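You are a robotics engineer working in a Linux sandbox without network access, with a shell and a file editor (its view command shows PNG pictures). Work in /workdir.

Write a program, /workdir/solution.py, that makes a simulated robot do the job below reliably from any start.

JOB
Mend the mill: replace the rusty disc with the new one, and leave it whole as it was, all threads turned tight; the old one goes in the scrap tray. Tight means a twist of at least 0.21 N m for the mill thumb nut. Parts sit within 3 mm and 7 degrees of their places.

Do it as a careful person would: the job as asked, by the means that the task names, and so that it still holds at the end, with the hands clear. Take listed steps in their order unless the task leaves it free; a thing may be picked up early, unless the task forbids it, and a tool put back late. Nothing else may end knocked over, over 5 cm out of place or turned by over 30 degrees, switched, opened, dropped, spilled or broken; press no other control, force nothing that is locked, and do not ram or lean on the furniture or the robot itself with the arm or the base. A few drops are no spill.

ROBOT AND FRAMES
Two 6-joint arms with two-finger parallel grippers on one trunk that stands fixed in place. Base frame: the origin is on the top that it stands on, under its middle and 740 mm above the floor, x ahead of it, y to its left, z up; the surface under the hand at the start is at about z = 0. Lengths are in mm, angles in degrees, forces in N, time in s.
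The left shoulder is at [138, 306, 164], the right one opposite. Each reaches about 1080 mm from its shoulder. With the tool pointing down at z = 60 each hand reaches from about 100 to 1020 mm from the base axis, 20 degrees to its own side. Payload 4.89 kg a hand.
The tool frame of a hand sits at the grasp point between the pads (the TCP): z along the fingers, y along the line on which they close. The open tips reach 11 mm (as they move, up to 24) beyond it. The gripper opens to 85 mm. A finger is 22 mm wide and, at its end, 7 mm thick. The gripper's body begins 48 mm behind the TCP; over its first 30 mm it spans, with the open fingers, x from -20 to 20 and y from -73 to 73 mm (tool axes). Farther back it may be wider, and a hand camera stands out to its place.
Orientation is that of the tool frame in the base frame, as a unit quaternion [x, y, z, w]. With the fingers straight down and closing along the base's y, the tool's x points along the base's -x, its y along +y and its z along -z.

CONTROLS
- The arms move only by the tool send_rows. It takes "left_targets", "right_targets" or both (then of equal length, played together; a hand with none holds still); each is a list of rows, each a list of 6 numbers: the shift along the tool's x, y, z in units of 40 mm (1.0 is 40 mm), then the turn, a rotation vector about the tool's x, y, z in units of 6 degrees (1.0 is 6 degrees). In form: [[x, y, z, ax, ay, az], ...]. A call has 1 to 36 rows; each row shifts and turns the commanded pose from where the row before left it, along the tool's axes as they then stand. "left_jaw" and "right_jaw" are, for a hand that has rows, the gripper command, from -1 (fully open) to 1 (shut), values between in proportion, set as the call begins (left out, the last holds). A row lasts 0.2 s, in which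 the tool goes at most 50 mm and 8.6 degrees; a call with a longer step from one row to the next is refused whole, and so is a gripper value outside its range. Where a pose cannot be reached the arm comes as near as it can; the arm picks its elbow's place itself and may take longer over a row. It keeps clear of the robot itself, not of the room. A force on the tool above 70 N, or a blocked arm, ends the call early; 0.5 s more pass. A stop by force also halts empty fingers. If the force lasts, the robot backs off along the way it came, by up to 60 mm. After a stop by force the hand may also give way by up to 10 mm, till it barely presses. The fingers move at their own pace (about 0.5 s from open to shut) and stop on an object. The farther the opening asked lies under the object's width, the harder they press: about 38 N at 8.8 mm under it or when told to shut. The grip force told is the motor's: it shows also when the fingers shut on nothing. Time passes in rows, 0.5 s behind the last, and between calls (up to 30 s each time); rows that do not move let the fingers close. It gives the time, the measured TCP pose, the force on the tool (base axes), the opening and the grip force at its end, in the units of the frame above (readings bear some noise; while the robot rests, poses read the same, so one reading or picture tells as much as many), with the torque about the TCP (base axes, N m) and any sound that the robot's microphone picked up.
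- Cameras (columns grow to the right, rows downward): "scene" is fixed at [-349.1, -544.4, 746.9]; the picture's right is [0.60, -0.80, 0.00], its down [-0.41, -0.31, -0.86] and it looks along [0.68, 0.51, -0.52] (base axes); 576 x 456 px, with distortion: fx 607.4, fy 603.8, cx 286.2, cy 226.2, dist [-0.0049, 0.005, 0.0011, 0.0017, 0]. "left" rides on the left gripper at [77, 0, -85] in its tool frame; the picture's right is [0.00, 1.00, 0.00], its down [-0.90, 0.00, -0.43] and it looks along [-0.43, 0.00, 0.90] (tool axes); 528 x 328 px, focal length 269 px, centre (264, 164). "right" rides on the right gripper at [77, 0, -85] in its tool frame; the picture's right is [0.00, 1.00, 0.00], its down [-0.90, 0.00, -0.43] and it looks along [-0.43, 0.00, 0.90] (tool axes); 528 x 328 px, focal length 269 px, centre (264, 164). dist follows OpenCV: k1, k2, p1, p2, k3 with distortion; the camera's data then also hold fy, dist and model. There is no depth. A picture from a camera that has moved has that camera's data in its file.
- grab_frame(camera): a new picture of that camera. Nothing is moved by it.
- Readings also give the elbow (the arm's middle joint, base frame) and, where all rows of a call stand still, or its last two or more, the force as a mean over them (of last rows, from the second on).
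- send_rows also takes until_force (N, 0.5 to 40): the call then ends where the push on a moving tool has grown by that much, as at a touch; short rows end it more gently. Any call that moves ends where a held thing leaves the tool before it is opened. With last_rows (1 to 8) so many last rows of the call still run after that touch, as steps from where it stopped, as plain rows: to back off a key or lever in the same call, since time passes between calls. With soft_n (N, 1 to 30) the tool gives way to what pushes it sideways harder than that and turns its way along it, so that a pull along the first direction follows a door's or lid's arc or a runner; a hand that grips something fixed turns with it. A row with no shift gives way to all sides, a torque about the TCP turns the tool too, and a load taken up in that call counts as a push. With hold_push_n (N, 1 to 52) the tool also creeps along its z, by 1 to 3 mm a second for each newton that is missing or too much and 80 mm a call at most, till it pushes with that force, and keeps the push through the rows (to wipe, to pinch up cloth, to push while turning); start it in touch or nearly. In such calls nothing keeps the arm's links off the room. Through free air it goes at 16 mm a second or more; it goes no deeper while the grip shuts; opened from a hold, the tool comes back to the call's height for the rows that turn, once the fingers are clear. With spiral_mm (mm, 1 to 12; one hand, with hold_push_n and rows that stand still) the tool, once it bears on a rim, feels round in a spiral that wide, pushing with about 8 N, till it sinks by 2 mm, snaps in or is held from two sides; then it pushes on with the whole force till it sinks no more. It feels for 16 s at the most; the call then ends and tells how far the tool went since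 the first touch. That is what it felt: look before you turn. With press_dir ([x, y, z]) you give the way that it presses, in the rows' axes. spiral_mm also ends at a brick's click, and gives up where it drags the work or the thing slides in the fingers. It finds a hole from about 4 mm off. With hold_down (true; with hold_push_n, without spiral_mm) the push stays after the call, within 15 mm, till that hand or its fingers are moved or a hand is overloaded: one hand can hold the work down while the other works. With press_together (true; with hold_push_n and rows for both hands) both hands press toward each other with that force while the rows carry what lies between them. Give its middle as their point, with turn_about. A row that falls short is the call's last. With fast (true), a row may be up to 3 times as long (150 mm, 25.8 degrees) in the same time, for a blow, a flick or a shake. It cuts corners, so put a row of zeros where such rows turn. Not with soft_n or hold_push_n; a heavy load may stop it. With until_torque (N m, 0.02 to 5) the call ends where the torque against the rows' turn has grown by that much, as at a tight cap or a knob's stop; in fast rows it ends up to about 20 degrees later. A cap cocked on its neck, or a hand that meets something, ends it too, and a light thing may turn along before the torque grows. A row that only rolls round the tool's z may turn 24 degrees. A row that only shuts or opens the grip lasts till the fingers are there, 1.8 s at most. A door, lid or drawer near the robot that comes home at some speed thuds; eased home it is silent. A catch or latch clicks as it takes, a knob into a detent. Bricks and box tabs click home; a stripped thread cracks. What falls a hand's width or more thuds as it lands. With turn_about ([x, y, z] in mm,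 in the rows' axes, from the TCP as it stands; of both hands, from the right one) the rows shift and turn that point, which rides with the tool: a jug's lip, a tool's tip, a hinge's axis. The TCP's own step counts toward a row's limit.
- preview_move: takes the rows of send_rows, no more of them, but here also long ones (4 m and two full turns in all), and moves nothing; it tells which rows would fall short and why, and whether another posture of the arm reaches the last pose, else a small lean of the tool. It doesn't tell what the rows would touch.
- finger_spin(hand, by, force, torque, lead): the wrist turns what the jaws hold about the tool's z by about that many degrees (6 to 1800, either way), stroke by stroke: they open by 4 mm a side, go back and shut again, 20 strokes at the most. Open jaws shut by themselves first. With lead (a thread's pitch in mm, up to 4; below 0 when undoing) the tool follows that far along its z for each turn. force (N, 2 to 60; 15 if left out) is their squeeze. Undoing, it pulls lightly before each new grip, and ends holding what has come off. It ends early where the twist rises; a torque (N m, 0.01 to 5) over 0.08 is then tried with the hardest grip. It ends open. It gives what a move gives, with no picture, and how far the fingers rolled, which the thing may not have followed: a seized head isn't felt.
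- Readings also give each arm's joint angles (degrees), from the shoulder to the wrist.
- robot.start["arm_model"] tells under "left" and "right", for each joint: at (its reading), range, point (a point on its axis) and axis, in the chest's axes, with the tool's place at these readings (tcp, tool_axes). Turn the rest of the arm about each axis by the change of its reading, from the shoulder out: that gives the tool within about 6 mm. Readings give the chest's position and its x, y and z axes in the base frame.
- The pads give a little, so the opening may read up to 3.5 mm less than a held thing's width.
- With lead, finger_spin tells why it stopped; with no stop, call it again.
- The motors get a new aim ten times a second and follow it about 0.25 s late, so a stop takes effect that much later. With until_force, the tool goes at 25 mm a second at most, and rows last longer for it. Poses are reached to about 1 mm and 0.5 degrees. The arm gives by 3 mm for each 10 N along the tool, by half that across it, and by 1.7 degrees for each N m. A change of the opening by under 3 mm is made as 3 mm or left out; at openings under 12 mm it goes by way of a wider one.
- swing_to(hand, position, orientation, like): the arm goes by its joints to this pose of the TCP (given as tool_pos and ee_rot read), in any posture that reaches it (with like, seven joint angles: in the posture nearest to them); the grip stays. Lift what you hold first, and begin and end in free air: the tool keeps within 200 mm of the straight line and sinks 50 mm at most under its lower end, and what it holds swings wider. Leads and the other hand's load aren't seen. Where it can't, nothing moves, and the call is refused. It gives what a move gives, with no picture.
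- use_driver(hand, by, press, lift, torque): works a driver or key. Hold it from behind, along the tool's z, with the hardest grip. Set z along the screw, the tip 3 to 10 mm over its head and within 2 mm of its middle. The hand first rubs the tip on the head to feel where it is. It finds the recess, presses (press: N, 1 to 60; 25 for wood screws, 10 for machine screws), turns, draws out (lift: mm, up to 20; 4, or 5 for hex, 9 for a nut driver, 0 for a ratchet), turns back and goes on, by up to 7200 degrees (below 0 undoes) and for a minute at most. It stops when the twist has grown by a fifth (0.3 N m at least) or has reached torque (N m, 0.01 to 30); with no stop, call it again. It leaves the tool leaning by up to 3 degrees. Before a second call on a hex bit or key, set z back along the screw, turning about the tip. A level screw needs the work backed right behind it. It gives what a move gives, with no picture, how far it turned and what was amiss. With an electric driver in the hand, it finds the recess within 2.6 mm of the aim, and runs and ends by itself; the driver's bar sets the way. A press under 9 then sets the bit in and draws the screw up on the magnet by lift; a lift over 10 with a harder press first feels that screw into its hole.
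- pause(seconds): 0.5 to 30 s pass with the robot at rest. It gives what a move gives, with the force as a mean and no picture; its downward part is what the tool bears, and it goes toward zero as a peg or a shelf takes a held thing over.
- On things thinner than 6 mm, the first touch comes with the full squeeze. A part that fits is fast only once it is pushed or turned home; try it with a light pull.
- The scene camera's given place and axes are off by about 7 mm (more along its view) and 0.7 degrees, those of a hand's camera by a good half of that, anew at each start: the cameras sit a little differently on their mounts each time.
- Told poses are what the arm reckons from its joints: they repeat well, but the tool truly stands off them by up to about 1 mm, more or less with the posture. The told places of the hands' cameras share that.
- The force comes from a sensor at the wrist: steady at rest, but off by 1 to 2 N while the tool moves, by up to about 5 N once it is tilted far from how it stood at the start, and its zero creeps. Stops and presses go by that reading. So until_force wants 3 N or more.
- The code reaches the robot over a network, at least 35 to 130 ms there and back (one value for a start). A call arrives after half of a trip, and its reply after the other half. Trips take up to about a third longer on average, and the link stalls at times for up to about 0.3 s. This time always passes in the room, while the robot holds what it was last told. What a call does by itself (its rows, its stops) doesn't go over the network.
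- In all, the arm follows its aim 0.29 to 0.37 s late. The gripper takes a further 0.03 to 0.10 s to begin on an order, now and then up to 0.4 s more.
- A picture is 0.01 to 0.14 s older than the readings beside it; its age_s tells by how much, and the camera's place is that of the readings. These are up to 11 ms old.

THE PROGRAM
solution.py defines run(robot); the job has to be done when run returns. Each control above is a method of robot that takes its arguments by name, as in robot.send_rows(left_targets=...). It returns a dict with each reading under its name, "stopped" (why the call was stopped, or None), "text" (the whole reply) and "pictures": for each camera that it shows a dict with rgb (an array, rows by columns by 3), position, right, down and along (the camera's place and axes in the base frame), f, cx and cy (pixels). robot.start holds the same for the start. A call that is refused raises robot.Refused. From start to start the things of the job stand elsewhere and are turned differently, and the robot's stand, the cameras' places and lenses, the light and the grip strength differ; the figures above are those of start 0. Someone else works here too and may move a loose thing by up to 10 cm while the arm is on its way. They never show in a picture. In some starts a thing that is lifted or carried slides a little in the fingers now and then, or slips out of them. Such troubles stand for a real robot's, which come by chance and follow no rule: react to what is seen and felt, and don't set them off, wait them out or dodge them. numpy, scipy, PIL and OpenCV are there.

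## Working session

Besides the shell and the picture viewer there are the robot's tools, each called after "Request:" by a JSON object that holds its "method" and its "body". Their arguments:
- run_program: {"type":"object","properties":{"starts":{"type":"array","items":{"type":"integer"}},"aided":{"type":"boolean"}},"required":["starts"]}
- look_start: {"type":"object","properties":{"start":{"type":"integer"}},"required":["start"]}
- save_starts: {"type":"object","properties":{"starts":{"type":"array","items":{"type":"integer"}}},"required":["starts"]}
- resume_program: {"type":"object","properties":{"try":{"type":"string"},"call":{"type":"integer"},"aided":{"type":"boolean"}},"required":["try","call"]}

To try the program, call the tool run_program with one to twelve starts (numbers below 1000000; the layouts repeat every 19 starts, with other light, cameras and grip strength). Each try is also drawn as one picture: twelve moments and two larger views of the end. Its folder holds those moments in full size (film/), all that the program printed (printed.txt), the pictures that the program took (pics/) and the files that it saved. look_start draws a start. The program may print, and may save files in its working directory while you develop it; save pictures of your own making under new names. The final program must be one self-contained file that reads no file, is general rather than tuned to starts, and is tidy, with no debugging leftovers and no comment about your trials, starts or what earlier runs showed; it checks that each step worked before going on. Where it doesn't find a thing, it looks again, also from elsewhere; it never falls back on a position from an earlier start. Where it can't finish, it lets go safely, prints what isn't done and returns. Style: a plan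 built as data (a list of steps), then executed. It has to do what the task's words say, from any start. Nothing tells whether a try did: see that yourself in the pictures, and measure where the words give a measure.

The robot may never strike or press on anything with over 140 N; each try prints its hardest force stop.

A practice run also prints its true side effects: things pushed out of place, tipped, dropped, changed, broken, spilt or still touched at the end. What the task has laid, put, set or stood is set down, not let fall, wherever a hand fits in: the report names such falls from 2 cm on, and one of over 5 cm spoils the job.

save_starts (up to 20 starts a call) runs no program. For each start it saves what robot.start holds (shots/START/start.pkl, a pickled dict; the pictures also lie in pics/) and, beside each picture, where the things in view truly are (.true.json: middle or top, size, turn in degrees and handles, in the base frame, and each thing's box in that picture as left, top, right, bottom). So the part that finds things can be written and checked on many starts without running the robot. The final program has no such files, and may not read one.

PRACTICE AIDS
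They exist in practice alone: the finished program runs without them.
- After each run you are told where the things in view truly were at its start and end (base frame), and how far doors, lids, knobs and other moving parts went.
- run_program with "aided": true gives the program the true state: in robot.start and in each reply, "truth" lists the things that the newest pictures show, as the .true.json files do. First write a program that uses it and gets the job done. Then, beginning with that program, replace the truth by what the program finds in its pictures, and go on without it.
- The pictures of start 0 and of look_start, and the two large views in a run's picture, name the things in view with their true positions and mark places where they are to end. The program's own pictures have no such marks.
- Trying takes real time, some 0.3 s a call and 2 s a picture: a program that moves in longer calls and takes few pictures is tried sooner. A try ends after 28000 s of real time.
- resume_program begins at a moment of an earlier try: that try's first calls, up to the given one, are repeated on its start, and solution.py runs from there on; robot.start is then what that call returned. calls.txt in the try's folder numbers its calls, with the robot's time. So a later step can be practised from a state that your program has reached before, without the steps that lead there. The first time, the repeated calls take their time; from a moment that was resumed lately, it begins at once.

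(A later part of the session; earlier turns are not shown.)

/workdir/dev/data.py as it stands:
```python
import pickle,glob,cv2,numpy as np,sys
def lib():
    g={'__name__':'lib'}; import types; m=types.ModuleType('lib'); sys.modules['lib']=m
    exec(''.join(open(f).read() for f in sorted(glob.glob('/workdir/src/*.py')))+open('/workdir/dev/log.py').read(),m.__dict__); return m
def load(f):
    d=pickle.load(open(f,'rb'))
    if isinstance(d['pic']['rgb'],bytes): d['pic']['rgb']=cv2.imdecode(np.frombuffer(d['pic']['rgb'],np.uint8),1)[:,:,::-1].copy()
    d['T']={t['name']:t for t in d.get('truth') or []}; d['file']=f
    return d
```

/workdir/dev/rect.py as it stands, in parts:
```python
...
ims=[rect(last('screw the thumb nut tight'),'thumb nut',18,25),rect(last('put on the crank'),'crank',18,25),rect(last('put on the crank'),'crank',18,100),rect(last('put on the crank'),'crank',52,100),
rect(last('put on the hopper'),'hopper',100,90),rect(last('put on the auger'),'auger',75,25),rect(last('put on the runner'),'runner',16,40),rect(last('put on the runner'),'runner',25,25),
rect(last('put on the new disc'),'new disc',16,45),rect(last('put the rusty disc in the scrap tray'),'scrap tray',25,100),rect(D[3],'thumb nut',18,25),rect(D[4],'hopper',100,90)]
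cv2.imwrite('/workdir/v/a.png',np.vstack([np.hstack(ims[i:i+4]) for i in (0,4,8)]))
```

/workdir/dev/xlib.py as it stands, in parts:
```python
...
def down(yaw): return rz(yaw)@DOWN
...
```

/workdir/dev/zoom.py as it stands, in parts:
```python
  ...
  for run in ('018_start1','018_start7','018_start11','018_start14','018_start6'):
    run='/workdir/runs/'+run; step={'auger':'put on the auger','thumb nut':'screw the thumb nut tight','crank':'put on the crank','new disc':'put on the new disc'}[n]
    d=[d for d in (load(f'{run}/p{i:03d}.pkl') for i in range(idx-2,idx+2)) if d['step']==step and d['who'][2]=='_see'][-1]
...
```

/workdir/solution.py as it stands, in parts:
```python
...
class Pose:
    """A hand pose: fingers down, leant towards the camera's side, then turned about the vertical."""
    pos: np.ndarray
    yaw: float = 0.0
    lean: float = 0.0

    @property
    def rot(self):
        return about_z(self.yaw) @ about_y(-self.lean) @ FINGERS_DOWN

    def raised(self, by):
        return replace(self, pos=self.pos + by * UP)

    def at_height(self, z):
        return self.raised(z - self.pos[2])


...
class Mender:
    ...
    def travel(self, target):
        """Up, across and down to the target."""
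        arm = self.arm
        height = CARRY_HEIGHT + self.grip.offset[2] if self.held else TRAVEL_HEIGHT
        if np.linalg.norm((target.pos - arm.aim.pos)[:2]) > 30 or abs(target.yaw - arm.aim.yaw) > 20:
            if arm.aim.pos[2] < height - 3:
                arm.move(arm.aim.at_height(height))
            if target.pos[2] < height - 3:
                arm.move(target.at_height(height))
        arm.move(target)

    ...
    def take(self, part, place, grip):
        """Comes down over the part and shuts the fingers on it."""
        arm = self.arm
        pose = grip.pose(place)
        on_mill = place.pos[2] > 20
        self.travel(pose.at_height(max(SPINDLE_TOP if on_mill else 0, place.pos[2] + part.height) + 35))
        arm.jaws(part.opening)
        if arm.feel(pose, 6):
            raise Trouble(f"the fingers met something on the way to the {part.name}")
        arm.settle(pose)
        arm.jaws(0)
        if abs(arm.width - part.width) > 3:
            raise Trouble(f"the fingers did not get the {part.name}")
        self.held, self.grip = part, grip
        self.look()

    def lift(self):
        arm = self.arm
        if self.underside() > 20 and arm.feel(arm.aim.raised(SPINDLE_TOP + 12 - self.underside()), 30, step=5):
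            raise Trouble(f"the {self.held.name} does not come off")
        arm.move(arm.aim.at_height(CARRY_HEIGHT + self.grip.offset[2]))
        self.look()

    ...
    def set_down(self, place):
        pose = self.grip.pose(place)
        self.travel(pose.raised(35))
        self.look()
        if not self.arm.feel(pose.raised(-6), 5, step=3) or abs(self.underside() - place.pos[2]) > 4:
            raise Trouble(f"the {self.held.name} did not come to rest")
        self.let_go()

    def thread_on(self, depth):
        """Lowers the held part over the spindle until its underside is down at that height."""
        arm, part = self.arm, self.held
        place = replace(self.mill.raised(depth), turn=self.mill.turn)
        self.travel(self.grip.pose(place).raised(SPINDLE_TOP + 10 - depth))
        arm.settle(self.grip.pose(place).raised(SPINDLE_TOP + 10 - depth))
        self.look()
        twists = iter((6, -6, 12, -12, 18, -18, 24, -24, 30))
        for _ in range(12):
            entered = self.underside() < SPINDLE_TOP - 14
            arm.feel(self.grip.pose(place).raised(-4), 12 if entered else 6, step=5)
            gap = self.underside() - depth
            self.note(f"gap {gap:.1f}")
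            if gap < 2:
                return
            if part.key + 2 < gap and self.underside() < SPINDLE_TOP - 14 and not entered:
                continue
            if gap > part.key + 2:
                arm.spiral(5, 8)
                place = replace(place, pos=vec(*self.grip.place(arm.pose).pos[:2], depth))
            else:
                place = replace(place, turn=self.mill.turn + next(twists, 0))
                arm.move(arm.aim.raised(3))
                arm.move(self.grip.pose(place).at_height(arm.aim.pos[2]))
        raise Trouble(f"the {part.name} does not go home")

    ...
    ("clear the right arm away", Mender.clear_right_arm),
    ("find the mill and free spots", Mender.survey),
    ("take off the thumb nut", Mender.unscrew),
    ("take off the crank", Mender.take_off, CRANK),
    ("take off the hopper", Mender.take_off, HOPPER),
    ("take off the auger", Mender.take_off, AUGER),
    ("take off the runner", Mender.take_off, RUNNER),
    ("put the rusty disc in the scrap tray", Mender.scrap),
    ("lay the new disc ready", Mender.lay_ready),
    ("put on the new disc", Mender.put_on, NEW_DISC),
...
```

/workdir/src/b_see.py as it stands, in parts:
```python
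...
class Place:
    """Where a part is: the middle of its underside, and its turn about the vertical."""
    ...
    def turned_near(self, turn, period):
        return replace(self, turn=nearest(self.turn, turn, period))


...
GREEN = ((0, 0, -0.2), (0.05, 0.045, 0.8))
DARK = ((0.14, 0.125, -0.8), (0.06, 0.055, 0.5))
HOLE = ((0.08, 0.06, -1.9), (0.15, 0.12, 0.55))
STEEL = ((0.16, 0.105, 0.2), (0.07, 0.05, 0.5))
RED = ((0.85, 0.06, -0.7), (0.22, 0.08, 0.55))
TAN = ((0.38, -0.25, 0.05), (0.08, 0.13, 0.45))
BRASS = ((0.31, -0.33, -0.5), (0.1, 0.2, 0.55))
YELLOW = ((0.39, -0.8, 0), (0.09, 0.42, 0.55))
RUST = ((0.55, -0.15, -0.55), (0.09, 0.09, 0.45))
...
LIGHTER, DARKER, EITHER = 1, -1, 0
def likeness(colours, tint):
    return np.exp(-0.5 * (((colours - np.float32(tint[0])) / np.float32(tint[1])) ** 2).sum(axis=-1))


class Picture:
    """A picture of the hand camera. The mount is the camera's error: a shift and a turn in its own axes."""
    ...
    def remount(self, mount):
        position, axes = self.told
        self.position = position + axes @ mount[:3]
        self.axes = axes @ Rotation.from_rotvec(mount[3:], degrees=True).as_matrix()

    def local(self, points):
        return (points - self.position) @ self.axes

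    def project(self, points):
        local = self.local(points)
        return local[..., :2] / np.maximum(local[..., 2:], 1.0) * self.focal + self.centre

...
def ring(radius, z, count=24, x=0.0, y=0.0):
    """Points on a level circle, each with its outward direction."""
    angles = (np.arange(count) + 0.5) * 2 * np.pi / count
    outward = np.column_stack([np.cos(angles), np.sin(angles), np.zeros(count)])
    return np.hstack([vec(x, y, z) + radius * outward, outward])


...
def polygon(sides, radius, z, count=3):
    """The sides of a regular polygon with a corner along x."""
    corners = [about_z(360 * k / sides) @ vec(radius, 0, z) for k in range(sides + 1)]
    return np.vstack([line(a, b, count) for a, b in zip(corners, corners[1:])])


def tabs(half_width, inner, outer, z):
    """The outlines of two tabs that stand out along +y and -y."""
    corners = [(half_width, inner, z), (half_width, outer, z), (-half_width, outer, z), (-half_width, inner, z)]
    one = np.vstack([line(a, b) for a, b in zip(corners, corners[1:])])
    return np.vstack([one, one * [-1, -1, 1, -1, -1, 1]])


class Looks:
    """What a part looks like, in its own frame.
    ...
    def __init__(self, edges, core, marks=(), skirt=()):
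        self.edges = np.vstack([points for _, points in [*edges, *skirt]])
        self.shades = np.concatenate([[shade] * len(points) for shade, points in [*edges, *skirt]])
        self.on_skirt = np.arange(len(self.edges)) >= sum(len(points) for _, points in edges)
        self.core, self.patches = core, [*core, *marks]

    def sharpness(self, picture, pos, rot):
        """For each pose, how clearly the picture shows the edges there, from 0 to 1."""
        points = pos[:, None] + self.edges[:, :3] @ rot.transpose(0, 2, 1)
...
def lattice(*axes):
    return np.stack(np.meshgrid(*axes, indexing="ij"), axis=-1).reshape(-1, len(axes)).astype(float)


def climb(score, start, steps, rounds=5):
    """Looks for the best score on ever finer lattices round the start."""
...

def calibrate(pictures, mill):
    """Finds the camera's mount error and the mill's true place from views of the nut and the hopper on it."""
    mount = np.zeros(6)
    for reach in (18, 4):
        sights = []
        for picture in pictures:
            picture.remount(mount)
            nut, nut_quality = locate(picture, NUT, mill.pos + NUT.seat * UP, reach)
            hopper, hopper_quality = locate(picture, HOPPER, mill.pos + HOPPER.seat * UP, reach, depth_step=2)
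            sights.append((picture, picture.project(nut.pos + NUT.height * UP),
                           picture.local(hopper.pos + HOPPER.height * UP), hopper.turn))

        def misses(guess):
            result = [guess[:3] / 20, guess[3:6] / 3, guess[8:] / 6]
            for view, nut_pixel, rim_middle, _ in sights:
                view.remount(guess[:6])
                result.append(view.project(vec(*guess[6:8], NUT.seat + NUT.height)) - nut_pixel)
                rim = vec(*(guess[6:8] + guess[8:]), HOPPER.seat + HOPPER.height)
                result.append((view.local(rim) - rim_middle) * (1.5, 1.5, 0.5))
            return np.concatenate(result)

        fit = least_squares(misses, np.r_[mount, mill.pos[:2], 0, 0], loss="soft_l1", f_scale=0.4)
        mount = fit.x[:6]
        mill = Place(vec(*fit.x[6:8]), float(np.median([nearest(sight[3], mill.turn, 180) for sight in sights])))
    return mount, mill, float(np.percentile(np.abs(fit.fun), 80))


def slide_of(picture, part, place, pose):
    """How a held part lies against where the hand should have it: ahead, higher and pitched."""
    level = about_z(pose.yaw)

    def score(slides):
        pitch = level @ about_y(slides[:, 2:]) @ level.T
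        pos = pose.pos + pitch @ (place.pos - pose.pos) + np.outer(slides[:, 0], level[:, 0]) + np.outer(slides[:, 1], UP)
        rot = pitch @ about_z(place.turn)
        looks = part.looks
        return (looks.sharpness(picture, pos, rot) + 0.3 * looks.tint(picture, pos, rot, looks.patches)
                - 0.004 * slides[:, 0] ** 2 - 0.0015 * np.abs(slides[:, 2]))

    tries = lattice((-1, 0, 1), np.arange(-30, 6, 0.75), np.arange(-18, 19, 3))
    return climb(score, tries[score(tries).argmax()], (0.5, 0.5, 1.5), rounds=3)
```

```bash
cd /workdir/dev && python - <<'E'
from data import *
import json
for run in sorted(glob.glob('/workdir/runs/01[78]_start*')):
    i=int(run.split('start')[1]); T={}
    for f in glob.glob(f'/workdir/shots/{i}/pics/000_*.true.json'): T.update({x['name']:x for x in json.load(open(f))['things']})
    out=[]
    for f in sorted(glob.glob(run+'/p*.pkl')):
        d=pickle.load(open(f,'rb'))
        if d['step'] in('put on the new disc',): break
        for t in d['truth']:
            if t['name'] in('new disc','scrap tray','corn mill leaflet') and t['name'] in T and not d['held']=='new disc' and d['who'][2]!='let_go':
                e=np.array(t['centre'])-T[t['name']]['centre']
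                if np.abs(e).max()>2: out.append((f[-8:],t['name'],e.tolist()))
    print(i,out[:2])
E
grep -h "left the tool" ../runs/*/log.txt | cut -c1-400; grep -h "out of reach" ../runs/01[5-8]*/log.txt | cut -c1-330; ls ../runs/018_start9; cat ../runs/018_start9/printed.txt; sed -n '/take off the auger/,$p' ../runs/018_start9/log.txt | cut -c1-200; sed -n '/screw the thumb/,$p' ../runs/018_start1/log.txt | cut -c1-150 | awk 'NR<32 || NR>62'
```

```text
0 []
12 []
1 []
10 [('p012.pkl', 'corn mill leaflet', [19.0, 3.0, 0.0]), ('p013.pkl', 'corn mill leaflet', [21.0, 2.0, 1.0])]
11 []
13 []
14 []
2 []
3 []
4 []
5 []
6 []
7 []
9 []
165 t272 send<follow<feel [420.2, 40.6, 182.1] yaw -90.0 tilt 0.3 F [-1.4, 0.2, 1.2] T -0.1 w 8.0 stopped in row 9 (left hand): the held thing left the tool; the commanded pose is now the measured one 
96 t165 send<follow<move [265.0, 428.1, 227.3] yaw 112.4 tilt 0.3 F [0.3, -0.9, -0.1] T 0.01 w 28.8  {'left hand out of reach, approached as far as the arm can': "row 9 (row 9: the arm would meet the robot's body; short by 8.0 mm and 0.0 degrees)"}
191 t323 send<follow<move [109.4, 44.6, 95.8] yaw -89.8 tilt 33.1 F [-0.3, -0.6, -1.2] T 0.04 w 56.1  {'left hand out of reach, approached as far as the arm can': "row 5 (row 5: the arm would meet the robot's body; short by 33.0 mm and 0.0 degrees)"}
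calls.txt
film
film.png
log.txt
p001.pkl
p002.pkl
p003.pkl
p004.pkl
p005.pkl
p006.pkl
p007.pkl
p008.pkl
p009.pkl
p010.pkl
p011.pkl
p012.pkl
p013.pkl
p014.pkl
p015.pkl
p016.pkl
p017.pkl
p018.pkl
p019.pkl
p020.pkl
p021.pkl
p022.pkl
p023.pkl
pics
printed.txt
solution.py
Stopped: the auger does not come off. Not done: take off the auger
   # STEP take off the auger
154 t251 send<follow<move [639.4, 508.9, 260.4] yaw 89.7 tilt 0.2 F [-0.2, -0.3, -0.3] T 0.0 w 35.2  
155 t257 send<follow<move [420.4, 39.8, 260.5] yaw -90.2 tilt 0.4 F [-0.2, 0.6, 0.5] T -0.01 w 35.2  
156 t259 send<follow<move [420.7, 39.8, 212.8] yaw -90.0 tilt 0.2 F [-0.9, 0.0, 0.7] T 0.02 w 35.2  
157 t260 send<jaws<take [420.7, 39.8, 212.9] yaw -90.0 tilt 0.3 F [-0.8, 0.2, 0.3] T 0.03 w 60.5  
158 t264 send<follow<feel [421.0, 39.6, 144.6] yaw -90.0 tilt 0.3 F [0.4, 0.0, 0.4] T 0.03 w 60.5  
159 t265 send<follow<move [421.0, 39.6, 144.7] yaw -90.0 tilt 0.3 F [0.3, 0.1, 0.6] T 0.03 w 60.5  
160 t266 send<follow<move [419.3, 39.5, 145.6] yaw -90.0 tilt 0.3 F [-0.7, 0.3, 0.5] T 0.02 w 60.5  
161 t267 send<follow<move [419.9, 40.6, 145.6] yaw -90.0 tilt 0.3 F [-0.6, 0.2, 0.7] T 0.03 w 60.5  
162 t268 send<jaws<take [419.9, 40.6, 145.8] yaw -90.0 tilt 0.4 F [-0.4, 0.2, 1.1] T 0.02 w 30.1  
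163 t269 send<look<take [419.9, 40.6, 145.8] yaw -90.0 tilt 0.4 F [-0.6, 0.1, 1.1] T 0.03 w 30.1  
164 PIC p022 ['look', 'take'] HELD auger off(tool-level) [ 0.6  0.1 -0.3] turn -0.0 tilt 0
165 t272 send<follow<feel [420.2, 40.6, 182.1] yaw -90.0 tilt 0.3 F [-1.4, 0.2, 1.2] T -0.1 w 8.0 stopped in row 9 (left hand): the held thing left the tool; the commanded pose is now the measured one
166 t273 send<look<run [420.2, 40.6, 182.1] yaw -90.0 tilt 0.3 F [-1.5, 0.4, 1.7] T -0.06 w 8.0  
167 PIC p023 ['look', 'run'] HELD auger off(tool-level) [  0.6  -0.2 -36.6] turn 2.0 tilt 0
   # STEP screw the thumb nut tight
421 t663 send<follow<move [269.7, 39.8, 259.7] yaw 90.2 tilt 0.1 F [0.0, -1.1, -0.7] T 0.0 w 55.1  
422 t667 send<follow<move [340.4, 621.4, 258.8] yaw 90.2 tilt 0.3 F [-0.1, -0.8, 0.3] T 0.01 w 55.1  
423 t669 send<follow<move [340.2, 620.6, 218.2] yaw 90.2 tilt 0.1 F [0.0, -1.1, 0.4] T 0.02 w 55.1  
424 t670 send<look<_see [340.2, 620.7, 218.3] yaw 90.2 tilt 0.1 F [0.1, -1.5, 0.4] T 0.01 w 55.1  
425 PIC p071 ['look', '_see'] 
   # SEE thumb nut [340. 621.   0.] -89.0 in view 
426 t671 send<follow<move [340.5, 620.5, 259.5] yaw 90.2 tilt 0.2 F [0.1, -0.9, -0.4] T 0.01 w 55.1  
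427 t673 send<follow<move [340.0, 621.7, 260.4] yaw 68.4 tilt 0.2 F [0.4, -1.0, -0.6] T 0.0 w 55.1  
428 t675 send<follow<move [339.8, 621.1, 82.8] yaw 68.4 tilt 0.2 F [0.5, -1.1, -0.3] T 0.03 w 55.1  
429 t676 send<look<_see [339.8, 621.1, 82.9] yaw 68.4 tilt 0.2 F [0.4, -1.4, -0.5] T 0.03 w 55.1  
430 PIC p072 ['look', '_see'] 
   # SEE thumb nut [340. 621.   0.] -89.0 in view 
431 t677 send<follow<move [340.0, 621.3, 53.1] yaw 68.4 tilt 0.2 F [-0.2, -0.8, 0.2] T 0.01 w 55.1  
432 t678 send<jaws<take [339.9, 621.2, 53.1] yaw 68.4 tilt 0.2 F [-0.1, -0.9, 0.3] T 0.01 w 55.1  
433 t680 send<follow<feel [339.8, 621.0, 25.9] yaw 68.4 tilt 0.2 F [0.3, -1.4, 0.9] T 0.02 w 55.1  
434 t681 send<follow<move [339.8, 620.8, 25.8] yaw 68.4 tilt 0.2 F [0.4, -1.2, 0.4] T 0.02 w 55.1  
435 t683 send<jaws<take [339.9, 620.9, 25.9] yaw 68.4 tilt 0.1 F [0.4, -1.0, 0.6] T 0.02 w 28.9  
436 t684 send<look<take [339.9, 620.9, 25.9] yaw 68.4 tilt 0.1 F [0.7, -1.0, 0.6] T 0.02 w 28.9  
437 PIC p073 ['look', 'take'] HELD thumb nut off(tool-level) [-0.2  0.9  0.1] turn 0.1 tilt 1
438 t686 send<follow<move [339.7, 620.8, 225.9] yaw 68.4 tilt 0.2 F [0.1, -0.5, -0.5] T 0.0 w 28.9  
439 t687 send<look<lift [339.6, 620.7, 225.7] yaw 68.4 tilt 0.1 F [-0.1, -0.4, -0.3] T 0.0 w 28.9  
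440 PIC p074 ['look', 'lift'] HELD thumb nut off(tool-level) [0.1 0.7 0.3] turn 0.1 tilt 1
441 t691 send<follow<move [270.5, 39.8, 223.7] yaw 68.0 tilt 0.3 F [-0.2, -1.0, -0.6] T 0.0 w 28.9  
442 t692 send<follow<move [270.5, 39.8, 212.7] yaw 67.5 tilt 0.3 F [0.3, -0.6, -0.1] T 0.0 w 28.9  
443 t694 send<follow<move [270.5, 39.9, 212.7] yaw 67.5 tilt 0.3 F [0.6, -0.8, 0.0] T 0.01 w 28.9  
444 t694 send<look<thread_on [270.5, 39.9, 212.7] yaw 67.5 tilt 0.3 F [0.3, -0.7, -0.1] T 0.01 w 28.9  
445 PIC p075 ['look', 'thread_on'] HELD thumb nut off(tool-level) [ 0.3 -0.4  0.3] turn -0.0 tilt 1
446 t696 send<follow<feel [270.5, 39.5, 202.8] yaw 67.6 tilt 0.3 F [0.1, -0.3, -0.4] T -0.02 w 28.9 stopped in row 5 (left hand): the force on the too
   # gap 7.3
447 t702 send<spiral<thread_on [269.8, 39.2, 194.7] yaw 68.0 tilt 0.2 F [0.0, 0.1, 1.0] T 0.02 w 28.9 stopped in row 3 (left hand): it sank and bears 
473 t757 send<jaws<screw_on [269.6, 39.2, 189.4] yaw 112.6 tilt 0.2 F [-2.7, -2.2, 0.7] T 0.02 w 28.9  
474 t761 send<roll<screw_on [269.6, 39.1, 188.7] yaw -157.3 tilt 0.1 F [-0.8, -5.6, 0.2] T 0.03 w 28.9  
   # stroke 5 True twist 0.03 z 162.7
475 t763 send<jaws<screw_on [269.6, 39.1, 188.7] yaw -157.3 tilt 0.1 F [0.0, -0.4, -0.1] T 0.01 w 41.6  
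476 t766 send<roll<screw_on [269.8, 40.0, 188.3] yaw 112.4 tilt 0.3 F [-0.2, -0.9, 0.0] T 0.02 w 41.6  
477 t767 send<follow<move [269.8, 39.9, 188.3] yaw 112.4 tilt 0.3 F [-0.2, -1.2, -0.3] T 0.01 w 41.6  
478 t769 send<jaws<screw_on [269.4, 39.6, 188.4] yaw 112.4 tilt 0.2 F [-2.4, -2.3, -0.5] T 0.01 w 28.9  
479 t772 send<roll<screw_on [269.1, 39.1, 187.6] yaw -157.5 tilt 0.3 F [-0.8, -5.7, -0.2] T 0.06 w 28.9  
   # stroke 6 True twist 0.06 z 161.6
480 t774 send<jaws<screw_on [269.1, 39.0, 187.6] yaw -157.9 tilt 0.3 F [-0.1, -0.6, -0.1] T 0.03 w 41.6  
481 t777 send<roll<screw_on [269.8, 40.1, 187.2] yaw 112.6 tilt 0.2 F [-0.2, -1.3, -0.1] T 0.01 w 41.6  
482 t778 send<follow<move [269.9, 40.2, 187.9] yaw 112.6 tilt 0.2 F [-0.4, -1.1, -0.4] T 0.02 w 41.6  
483 t779 send<jaws<screw_on [269.5, 39.9, 188.1] yaw 112.6 tilt 0.3 F [-2.5, -2.6, 0.5] T -0.03 w 28.9  
484 t788 send<roll<screw_on [269.0, 39.0, 187.3] yaw -157.5 tilt 0.3 F [-0.9, -6.3, -0.2] T 0.05 w 28.9  
   # stroke 7 True twist 0.05 z 161.3
485 t790 send<jaws<screw_on [269.0, 39.0, 187.2] yaw -157.6 tilt 0.3 F [-0.1, -1.3, -0.2] T 0.01 w 41.6  
486 t793 send<roll<screw_on [269.8, 40.3, 187.6] yaw 112.4 tilt 0.1 F [-0.7, -0.8, 0.3] T 0.03 w 41.6  
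487 t794 send<follow<move [269.8, 40.2, 188.8] yaw 112.3 tilt 0.1 F [-0.6, -0.8, -0.2] T 0.02 w 41.6  
488 t796 send<jaws<screw_on [269.3, 40.0, 188.9] yaw 112.3 tilt 0.3 F [-2.3, -2.5, 0.3] T 0.0 w 28.9  
489 t798 send<roll<screw_on [269.9, 39.9, 188.8] yaw 62.9 tilt 0.1 F [-0.4, -0.3, 0.2] T -0.13 w 28.9 stopped in row 7 (left hand): the torque grew by
   # stroke 8 False twist -0.13 z 162.8
490 t799 send<roll<screw_on [270.0, 39.9, 188.8] yaw 59.8 tilt 0.2 F [3.1, -4.3, -1.1] T 0.2 w 28.9  
   # twist 0.2
491 t800 send<roll<screw_on [270.0, 39.9, 188.7] yaw 55.8 tilt 0.3 F [-3.0, 0.1, 2.0] T 0.24 w 28.9  
   # twist 0.24
492 t801 send<roll<screw_on [270.0, 39.9, 188.7] yaw 52.2 tilt 0.2 F [2.2, -4.0, -0.2] T 0.31 w 28.9  
   # twist 0.31
493 t802 send<roll<screw_on [270.1, 39.8, 188.6] yaw 48.2 tilt 0.3 F [-1.8, 0.2, 1.6] T 0.4 w 28.9  
   # twist 0.4
494 t804 send<follow<move [270.1, 39.8, 188.6] yaw 47.8 tilt 0.3 F [0.8, -1.9, -1.3] T 0.29 w 28.9  
495 t805 send<jaws<let_go [270.1, 39.8, 189.1] yaw 47.3 tilt 0.3 F [-0.1, -0.5, -1.2] T 0.01 w 54.8  
496 t806 send<follow<move [269.9, 39.6, 225.7] yaw 47.3 tilt 0.0 F [-0.2, -0.5, -0.8] T 0.0 w 54.8  
497 t807 send<look<let_go [269.9, 39.7, 225.6] yaw 47.3 tilt 0.0 F [0.0, -0.5, -0.3] T 0.0 w 54.8  
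498 PIC p076 ['look', 'let_go'] 
499 t808 send<follow<move [269.8, 39.9, 259.9] yaw 47.3 tilt 0.1 F [0.4, -0.8, -0.7] T 0.01 w 54.8  
500 t810 send<follow<move [270.1, 39.7, 320.5] yaw 0.2 tilt 0.2 F [0.3, -0.7, -0.7] T 0.0 w 54.8  
501 t812 send<look<screw_on [270.0, 39.8, 320.1] yaw 0.3 tilt 0.1 F [0.3, -0.3, -0.8] T 0.01 w 54.8  
502 PIC p077 ['look', 'screw_on'] 
```

```bash
cd /workdir && mkdir -p old && cp -r src old/src_v1 && cp dev/log.py old/log_v1.py && cat > src/a_arm.py <<'E'
"""Mend the corn mill: swap its rusty disc for the new one and build it up again.

The left arm does the work and sees with its hand camera; the right arm keeps out of the way.
Lengths are in mm, angles in degrees, forces in N, all in the base frame unless said otherwise.
"""
import math
from dataclasses import dataclass, replace

import cv2
import numpy as np
from scipy.optimize import least_squares
from scipy.spatial.transform import Rotation

UP = np.array([0.0, 0.0, 1.0])
FINGERS_DOWN = np.diag([-1.0, 1.0, -1.0])


class Trouble(Exception):
    """A step did not work out."""


def vec(x, y, z=0.0):
    return np.array([x, y, z], float)


def apart(one, other):
    """The level distance between points."""
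    return np.linalg.norm((one - other)[..., :2], axis=-1)


def about_z(angle):
    return Rotation.from_euler("z", angle, degrees=True).as_matrix()


def about_y(angle):
    return Rotation.from_euler("y", angle, degrees=True).as_matrix()


def nearest(angle, to, period):
    """The angle that equals `angle` up to whole periods and lies nearest to `to`."""
    return angle + period * round((to - angle) / period)


# ---------------------------------------------------------------- moving

@dataclass(frozen=True)
class Pose:
    """A hand pose: fingers down, leant towards the camera's side, then turned about the vertical."""
    pos: np.ndarray
    yaw: float = 0.0
    lean: float = 0.0

    @staticmethod
    def of(pos, rot):
        yaw = math.degrees(math.atan2(-rot[0, 1], rot[1, 1]))
        fingers = about_z(-yaw) @ rot[:, 2]
        return Pose(pos, yaw, math.degrees(math.atan2(fingers[0], -fingers[2])))

    @property
    def rot(self):
        return about_z(self.yaw) @ about_y(-self.lean) @ FINGERS_DOWN

    def raised(self, by):
        return replace(self, pos=self.pos + by * UP)

    def at_height(self, z):
        return self.raised(z - self.pos[2])


class Arm:
    """One arm. Rows count from the commanded pose, so that pose is tracked here as the aim."""
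    STILL = [0.0] * 6

    def __init__(self, robot, side):
        self.robot, self.side = robot, side
        self.reply = robot.start
        self.base = vec(*robot.start["arm_model"][side]["point"][0]) + robot.start["chest position"]
        self.least_width = 0    # fingers that close further have lost what they held
        self.trust_readings()

    def reading(self, name):
        return np.array(self.reply[f"{self.side}_{name}"], float)

    @property
    def pos(self):
        return self.reading("tool_pos")

    @property
    def rot(self):
        return Rotation.from_quat(self.reading("ee_rot")).as_matrix()

    @property
    def width(self):
        return float(self.reading("width"))

    @property
    def twist(self):
        return float(self.reading("torque")[2])

    @property
    def pose(self):
        """The pose as measured."""
        return Pose.of(self.pos, self.rot)

    @property
    def aim(self):
        """The pose as commanded."""
        return Pose.of(self.aim_pos, self.aim_rot)

    @property
    def wind(self):
        """How far the last joint stands from the middle of its range."""
        return float(self.reading("joint angles")[-1])

    def bearing(self, pos):
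        return math.degrees(math.atan2(pos[1] - self.base[1], pos[0] - self.base[0]))

    def trust_readings(self):
        self.aim_pos, self.aim_rot = self.pos, self.rot

    def send(self, rows, **options):
        """Plays rows; tells whether they ran to their end."""
        try:
            self.reply = self.robot.send_rows(**{f"{self.side}_targets": rows}, **options)
        except self.robot.Refused as refusal:
            raise Trouble(f"a move was refused: {refusal}") from refusal
        if self.width < self.least_width:
            self.least_width = 0
            self.trust_readings()
            raise Trouble("the part slipped out of the fingers")
        return not self.reply["stopped"] and not any("out of reach" in key for key in self.reply)

    def way_to(self, target, step, start=None):
        """The poses on the straight way to the target, one for each row, turning so that the wrist unwinds."""
        start = start or self.aim
        shift, lean = target.pos - start.pos, target.lean - start.lean
        yaw = nearest(target.yaw - start.yaw, self.bearing(target.pos) - self.bearing(start.pos) - self.wind, 360)
        count = max(1, math.ceil(np.linalg.norm(shift) / step), math.ceil(math.hypot(yaw, lean) / 7))
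        return [Pose(start.pos + share * shift, start.yaw + share * yaw, start.lean + share * lean)
                for share in np.arange(1, count + 1) / count]

    def rows_along(self, way):
        rows, pos, rot = [], self.aim_pos, self.aim_rot
        for pose in way:
            turn = Rotation.from_matrix(rot.T @ pose.rot).as_rotvec(degrees=True)
            rows.append(np.r_[rot.T @ (pose.pos - pos) / 40, turn / 6].tolist())
            pos, rot = pose.pos, pose.rot
        return rows

    def follow(self, way, **options):
        """Follows the poses; tells whether it got to the last one."""
        for first in range(0, len(way), 36):
            piece = way[first:first + 36]
            start, end = self.aim_pos, piece[-1]
            if not self.send(self.rows_along(piece), **options):
                self.trust_readings()
                line = end.pos - start
                if "until_force" in options and self.reply["stopped"] and line.any():
                    self.aim_pos = start + line * (self.pos - start).dot(line) / line.dot(line)
                    self.aim_rot = end.rot
                return False
            self.aim_pos, self.aim_rot = end.pos, end.rot
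        return True

    def move(self, target):
        """Goes through free air."""
        if not self.follow(self.way_to(target, 35)):
            raise Trouble(f"the {self.side} arm was stopped on its way")
        drift = Rotation.from_matrix(self.aim_rot.T @ self.rot).as_rotvec()
        self.aim_pos = self.aim_pos + 0.4 * (self.pos - self.aim_pos)
        self.aim_rot = self.aim_rot @ Rotation.from_rotvec(0.4 * drift).as_matrix()

    def settle(self, target):
        """Goes through free air, and corrects until the readings agree with the target."""
        self.move(target)
        for _ in range(2):
            if apart(self.pos, target.pos) > 0.55:
                self.aim_pos = self.pos
                self.move(target)

    def feel(self, target, force, step=4):
        """Goes slowly towards the target; tells whether it met something first."""
        return not self.follow(self.way_to(target, step), until_force=force)

    def roll(self, angle, sink=0.0, step=22.5, **options):
        """Turns about the fingers' axis, anticlockwise from above; tells whether it ran to its end."""
        count = math.ceil(abs(angle) / step)
        done = self.send([[0, 0, sink / count / 40, 0, 0, -angle / count / 6]] * count, **options)
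        if done:
            self.aim_pos = self.aim_pos + sink * self.aim_rot[:, 2]
            self.aim_rot = self.aim_rot @ about_z(-angle)
        else:
            self.trust_readings()
        return done

    def spiral(self, radius, force):
        """Feels round for the hole, pushing straight down."""
        self.send([self.STILL] * 3, hold_push_n=force, spiral_mm=radius, press_dir=(self.rot.T @ -UP).tolist())
        self.trust_readings()

    def jaws(self, opening):
        self.least_width = 0
        self.send([self.STILL] * 2, **{f"{self.side}_jaw": 1 - 2 * opening / 85})

    def can_pass(self, poses):
        """Whether the arm reaches all the way through these poses."""
        way = []
        for pose in poses:
            way += self.way_to(pose, 40, way[-1] if way else None)[2::3] + [pose]
        try:
            reply = self.robot.preview_move(**{f"{self.side}_targets": self.rows_along(way)})
        except self.robot.Refused:
            return False
        return "every row is in reach" in reply["text"]
E
python - <<'E'
import re
s=open('/workdir/src/b_see.py').read()
s=s.replace('''        self.core, self.patches = core, [*core, *marks]
''','''        self.core, self.patches = core, [*core, *marks]
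        self.middle = (self.edges[:, :3].min(axis=0) + self.edges[:, :3].max(axis=0)) / 2 * (1, 1, 0)
        self.radius = float(apart(self.edges[:, :3], self.middle).max())
''')
s=s.replace('''    def local(self, points):''','''    @property
    def target(self):
        """The point of the bench in the middle of the picture."""
        return self.position - self.axes[:, 2] * self.position[2] / self.axes[2, 2]

    def local(self, points):''')
s=s.replace('''    mount = np.zeros(6)
    for reach in (18, 4):
''','''    def fit_at(mount):
        pictures[0].remount(mount)
        return locate(pictures[0], HOPPER, mill.pos + HOPPER.seat * UP, 18)[1]

    mount = max(lattice([0], [0], np.arange(-24, 25, 4), [0], [0], [0]), key=fit_at)
    for reach in (18, 6, 4):
''')
s=s.replace('''            nut, nut_quality = locate(''','''            nut, _ = locate(''').replace('hopper, hopper_quality = locate','hopper, _ = locate')
i=s.index('def slide_of')
s=s[:i]+'''def slide_of(picture, part, place, pose):
    """How much higher a held part lies than the hand should have it. It may be shifted and pitched as well."""
    level = about_z(pose.yaw)

    def score(slides):
        pitch = level @ about_y(slides[:, 2:]) @ level.T
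        pos = pose.pos + pitch @ (place.pos - pose.pos) + slides[:, :2] @ np.array([level[:, 0], UP])
        rot = pitch @ about_z(place.turn)
        looks = part.looks
        return (looks.sharpness(picture, pos, rot) + 0.3 * looks.tint(picture, pos, rot, looks.patches)
                - 0.004 * slides[:, 0] ** 2 - 0.0015 * np.abs(slides[:, 2]))

    tries = lattice((-1, 0, 1), np.arange(-30, 6, 0.75), np.arange(-18, 19, 3))
    return climb(score, tries[score(tries).argmax()], (0.5, 0.5, 1.5), rounds=3)[1]


class Bench:
    """How high things stand on the bench, cell by cell. What was never seen to be low counts as tall."""
    CELL = 5

    def __init__(self):
        xs, ys = np.arange(-100, 1000, self.CELL), np.arange(-700, 900, self.CELL)
        self.cells = lattice(xs, ys, [0]).reshape(len(xs), len(ys), 3)
        self.heights = np.full(self.cells.shape[:2], np.inf, np.float32)

    def add(self, picture):
        colours = picture.colours(picture.project(self.cells))
        for tint, height in ((GREEN, 0), (YELLOW, 25), (RED, 45)):
            self.heights[(likeness(colours, tint) > 0.05) & (self.heights > height)] = height

    def mark(self, pos, radius, height):
        self.heights[apart(self.cells, pos) < radius] = height

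    def room(self, balls, shifts, lying):
        """For each shift of these balls (middle, radius), their least gap to what reaches up to them.

        `lying` gives the places of loose parts, which the pictures may not have shown there.
        """
        heights = cv2.morphologyEx(self.heights, cv2.MORPH_OPEN, np.ones((4, 4)))
        for part, place in lying.items():
            covered = apart(self.cells, place.pos + about_z(place.turn) @ part.looks.middle) < part.looks.radius + 5
            heights[covered] = np.maximum(heights[covered], part.height)
        gaps = []
        for middle, radius in balls:
            low = np.uint8(heights <= max(middle[2] - radius, 0))
            index = np.rint((shifts + middle - self.cells[0, 0])[..., :2] / self.CELL).astype(int)
            index = index.clip(0, np.array(low.shape) - 1)
            gaps.append(self.CELL * cv2.distanceTransform(low, cv2.DIST_L2, 5)[index[..., 0], index[..., 1]] - radius)
        return np.min(gaps, axis=0)
'''
open('/workdir/src/b_see.py','w').write(s)
E
cat > src/c_parts.py <<'E'


# ---------------------------------------------------------------- the parts

@dataclass(frozen=True, eq=False)
class Grip:
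    """How a part is held: the hand's pose in the part's frame, and how unwelcome that is."""
    offset: np.ndarray
    yaw: float
    lean: float = 0.0
    cost: float = 0.0

    def pose(self, place):
        return Pose(place.pos + about_z(place.turn) @ self.offset, place.turn + self.yaw, self.lean)

    def place(self, pose):
        turn = pose.yaw - self.yaw
        return Place(pose.pos - about_z(turn) @ self.offset, turn)


@dataclass(frozen=True, eq=False)
class Part:
    name: str
    looks: Looks
    height: float
    period: float          # it is alike after this turn
    sure: float            # a match this good is the part
    doubt: float = 4       # its turn is seen to within this
    seat: float = 0        # height of its underside on the mill
    key: float = 0         # how far it stays up there when it is turned wrongly
    width: float = 0       # between the fingers
    opening: float = 0     # of the fingers on the way to it
    grips: tuple = ()      # the first one fits on the mill, the others serve on the bench
    aside: tuple = (0, 0)  # where it is best laid down, from the mill, if there is room


def hand_balls(pose, opening):
    """Balls round the fingertips, the knuckles, the camera, the gripper's body and the wrist."""
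    tip = opening / 2 + 4
    balls = [(0, tip, 8, 14), (0, -tip, 8, 14), (0, 52, -60, 25), (0, -52, -60, 25),
             (77, 0, -85, 35), (0, 0, -120, 48), (0, 0, -242, 70)]
    return [(pose.pos + pose.rot @ ball[:3], ball[3]) for ball in balls]


def upright_grips(offset, yaw, *other_turns):
    return (Grip(offset, yaw), *[Grip(offset, yaw + turn, cost=20) for turn in other_turns])


def rim_grip(yaw, lean, cost=0):
    """The fingertips on a disc's rim, just above its underside."""
    slant = math.radians(abs(lean))
    offset = vec(-0.15 * lean, 0, 2 + 19.7 * math.cos(slant) + 11 * math.sin(slant))
    return Grip(about_z(yaw) @ offset, yaw, lean, cost)


def hopper_top(z):
    return [(DARKER, ring(58, z, 48)), (LIGHTER, ring(55, z, 48)), (LIGHTER, tabs(4, 59, 80, z))]


def crank_arm(z):
    return [(RED, line((0, -20, z + 14), (0, -60, z + 14), 8)), (TAN, ring(5, z + 46, 8, y=-80))]


def disc_looks(tint):
    return Looks(
        edges=[(EITHER, ring(28, 16, 32)), (LIGHTER, ring(4.8, 16, 10)), (EITHER, tabs(4.7, 28.5, 37, 11))],
        skirt=[(EITHER, ring(28, 0))],
        core=[(tint, ring(10, 16, 8)), (tint, ring(23, 16, 12)), (GREEN, ring(38, 12, 14))],
        marks=[(tint, np.vstack([ring(2, 11, 3, y=32.5), ring(2, 11, 3, y=-32.5)]))])


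# The hand leans on the mill's discs, so that the spindle passes beside the gripper's body.
RIM_GRIPS = (rim_grip(-90, 33), *[rim_grip(side + skew, lean, 20 + 0.3 * abs(lean) + 0.6 * abs(skew))
                                  for side in (90, -90) for skew in (0, 30, -30) for lean in (0, 20, -20)])
TRAY_CORNERS = [(65, -75, 25), (65, 75, 25), (-65, 75, 25), (-65, -75, 25), (65, -75, 25)]

NUT = Part(
    "thumb nut",
    Looks(edges=[(LIGHTER, ring(4.2, 18, 16)), (DARKER, ring(5.9, 18, 16)), (EITHER, polygon(8, 15.5, 18))],
          skirt=[(LIGHTER, ring(15, 0, 16))],
          core=[(BRASS, ring(5, 18, 8)), (DARK, ring(11, 18, 10))]),
    height=18, period=45, sure=0.8, doubt=10, seat=162, width=29.5, opening=55,
    grips=upright_grips(vec(0, 0, 26), 67.5, -90, 180, 90), aside=(190, 370))
CRANK = Part(
    "crank",
    Looks(edges=[(EITHER, ring(14.5, 18)), (LIGHTER, ring(5.2, 18, 10)), (EITHER, ring(7.8, 52, 10, y=-80)),
                 (EITHER, line((8, -62, 14), (8, -18, 14), 10)), (EITHER, line((-8, -18, 14), (-8, -62, 14), 10))],
          core=[(RED, ring(10, 18, 10)), (GREEN, ring(22, 18, 10))],
          marks=crank_arm(0)),
    height=52, period=360, sure=0.75, seat=144, key=9, width=28.8, opening=55,
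    grips=upright_grips(vec(0, 0, 27), 90, 180), aside=(90, 180))
HOPPER = Part(
    "hopper",
    Looks(edges=hopper_top(100),
          core=[(STEEL, ring(56.5, 100)), (DARK, ring(44, 100, 16)), (GREEN, ring(68, 100, 16))],
          marks=[(DARK, np.vstack([line((0, 62, 100), (0, 78, 100)), line((0, -62, 100), (0, -78, 100))]))]),
    height=100, period=180, sure=0.6, seat=39, width=8, opening=35,
    grips=(*upright_grips(vec(0, 69.5, 100), 90, 180), Grip(vec(0, -69.5, 100), -90, cost=20)), aside=(310, 470))
AUGER = Part(
    "auger",
    Looks(edges=[(LIGHTER, ring(4.3, 75)), (EITHER, polygon(6, 8.7, 75))],
          core=[(HOLE, ring(1.5, 75, 5)), (STEEL, ring(6.5, 75, 10)), (GREEN, ring(20, 70, 10))]),
    height=75, period=60, sure=0.95, doubt=30, seat=78, key=9, width=29.9, opening=60,
    grips=upright_grips(vec(0, 0, 67.5), -90, 90, 180, -90), aside=(150, 490))
RUNNER = Part(
    "runner",
    Looks(edges=[(EITHER, ring(28, 16, 32)), (LIGHTER, ring(4.3, 25, 10)), (EITHER, polygon(6, 9.2, 25, 2)),
                 *[(LIGHTER, ring(4.3, 16, 6, x, y)) for x, y in ring(21, 0, 6)[:, :2]]],
          skirt=[(LIGHTER, ring(28, 0))],
          core=[(DARK, ring(13, 16, 8)), (DARK, ring(25, 16, 12)), (GREEN, ring(38, 12, 14)),
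                (HOLE, ring(1.5, 25, 4))]),
    height=25, period=60, sure=0.88, seat=62, width=56, opening=72, grips=RIM_GRIPS, aside=(210, 200))
OLD_DISC = Part(
    "rusty disc", disc_looks(RUST),
    height=16, period=180, sure=0.7, seat=46, key=10, width=56, opening=72, grips=RIM_GRIPS, aside=(320, 200))
NEW_DISC = replace(OLD_DISC, name="new disc", looks=disc_looks(STEEL), sure=1.0)
TRAY = Part(
    "scrap tray",
    Looks(edges=[(EITHER, line(a, b, 10)) for a, b in zip(TRAY_CORNERS, TRAY_CORNERS[1:])],
          core=[(YELLOW, ring(40, 25, 12)), (YELLOW, ring(60, 25)), (GREEN, ring(105, 25))]),
    height=25, period=180, sure=0.7)
MILL = Part(
    "mill",
    Looks(edges=hopper_top(139),
          core=[(STEEL, ring(56.5, 139)), (DARK, ring(44, 139, 16)), (DARK, ring(11, 180, 8)),
                (GREEN, ring(85, 139, 12))],
          marks=crank_arm(144)),
    height=180, period=360, sure=0.8)

SPINDLE_TOP = 178
CLEAR_HEIGHT = 290     # above all that stands on the bench
TRAY_FLOOR = 4
PITCH = 1.25
THREAD = 6 * PITCH     # the loose nut rests this far above its seat
STROKE = 270           # of the wrist, on the nut
TIGHT = 0.33           # N m, with a margin over what the job asks
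ATTEMPTS = 6

WIDE_VIEWS = [Pose(vec(330, -150, 430), 0, -15), Pose(vec(330, 250, 430), 0, -15)]
BENCH_VIEWS = [vec(170, 150, 430), vec(170, 400, 430), vec(0, -100, 430)]    # from the mill
RIGHT_ARM_WAY = [Pose(vec(480, -480, 480), -10), Pose(vec(330, -800, 480), -55), Pose(vec(60, -880, 480), -90)]
E
cat > src/d_job.py <<'E'


# ---------------------------------------------------------------- the work

class Mender:
    """The steps of the job. Each one can be begun again after `recover`, wherever its part has got to."""

    def __init__(self, robot):
        self.robot = robot
        self.arm = Arm(robot, "left")
        self.right_arm = Arm(robot, "right")
        self.mount = np.zeros(6)
        self.bench = Bench()
        self.mill = None       # the foot of the spindle
        self.mounted = {}      # the places of the parts on the mill
        self.lying = {}        # those of the loose things on the bench
        self.held = None       # the part in the fingers
        self.grip = None       # how it lies there

    # -- moving

    def route(self, target):
        """Up, across and down to the target."""
        here, height = self.arm.aim, CLEAR_HEIGHT + (self.grip.offset[2] if self.held else 20)
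        if apart(target.pos, here.pos) < 30 and abs(nearest(target.yaw - here.yaw, 0, 360)) < 20:
            return [target]
        return [pose.at_height(height) for pose in (here, target) if pose.pos[2] < height - 3] + [target]

    def reaches(self, target):
        return self.arm.can_pass(self.route(target))

    def travel(self, target):
        for pose in self.route(target):
            self.arm.move(pose)

    # -- looking

    def look(self):
        self.arm.send([Arm.STILL])
        return Picture(self.robot.grab_frame(camera="left")["pictures"]["left"], self.mount)

    def bench_views(self):
        return [Pose(self.mill.pos + shift, 0, -10) for shift in BENCH_VIEWS]

    def sight(self, part, near=None, reach=450):
        """The part's place in a new picture, or None. Where the picture bears out what was known, that holds."""
        picture = self.look()
        place, quality = locate(picture, part, picture.target if near is None else near, reach)
        known = self.lying.get(part)
        place = place.turned_near(known.turn if known else self.mill.turn, part.period)
        if known and abs(place.turn - known.turn) <= part.doubt:
            place = replace(place, turn=known.turn)
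        if known and apart(place.pos, known.pos) < 2.5 and quality > part.sure - 0.25:
            return replace(place, pos=known.pos)
        taken = any(apart(place.pos, other.pos) < 15 for other in self.others(part).values())
        return place if quality > part.sure and not taken else None

    def sightings(self, part):
        """Where the part shows: first from above its last place, then from all over the bench."""
        views = [(view, None, 450) for view in WIDE_VIEWS + self.bench_views()]
        if part in self.lying:
            last = self.lying[part].pos
            yaw = self.mill.turn + (part.grips[0].yaw if part.grips else -90)
            views.insert(0, (Pose(last + (CLEAR_HEIGHT + 25) * UP, yaw), last, 150))
        for view, near, reach in views:
            if self.reaches(view):
                self.travel(view)
                place = self.sight(part, near, reach)
                if place:
                    yield place

    def inspect(self, part, place, grip):
        """Looks at a lying part from close by, with the hand upright if it reaches so."""
        pose = grip.pose(place)
        view = Pose(place.pos + (part.height + 65) * UP, pose.yaw)
        self.travel(view if not pose.lean or self.reaches(view) else pose.at_height(view.pos[2]))
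        return self.sight(part, place.pos, 30)

    def find_tray(self):
        for place in self.sightings(TRAY):
            self.lying[TRAY] = place
            return place
        raise Trouble("the scrap tray is not to be seen")

    def has_slid(self):
        pose = self.arm.pose
        return not -6 < slide_of(self.look(), self.held, self.grip.place(pose), pose) < 4

    def others(self, part):
        return {other: place for other, place in self.lying.items() if other is not part}

    # -- taking up

    def underside(self):
        return self.grip.place(self.arm.pose).pos[2]

    def shut_on(self, part, pose, top):
        """Comes down from above that height and shuts the fingers; tells whether they have the part."""
        arm = self.arm
        self.travel(pose.at_height(top + 35))
        arm.jaws(part.opening)
        if arm.feel(pose, 6):
            raise Trouble(f"the fingers met something on the way to the {part.name}")
        arm.settle(pose)
        arm.jaws(0)
        return abs(arm.width - part.width) < 3

    def hold(self, part, grip):
        self.mounted.pop(part, None)
        self.lying.pop(part, None)
        self.held, self.grip = part, grip
        self.arm.least_width = part.width - 4

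    def best_grip(self, part, place):
        """The grip on a lying part that the arm can get to with room for the hand."""
        def cost(grip):
            balls = hand_balls(grip.pose(place), part.opening)
            return grip.cost - 3 * min(self.bench.room(balls, vec(0, 0), self.others(part)), 10)

        self.bench.mark(place.pos, part.looks.radius + 10, 0)
        grips = part.grips if part in self.lying else part.grips[1:]
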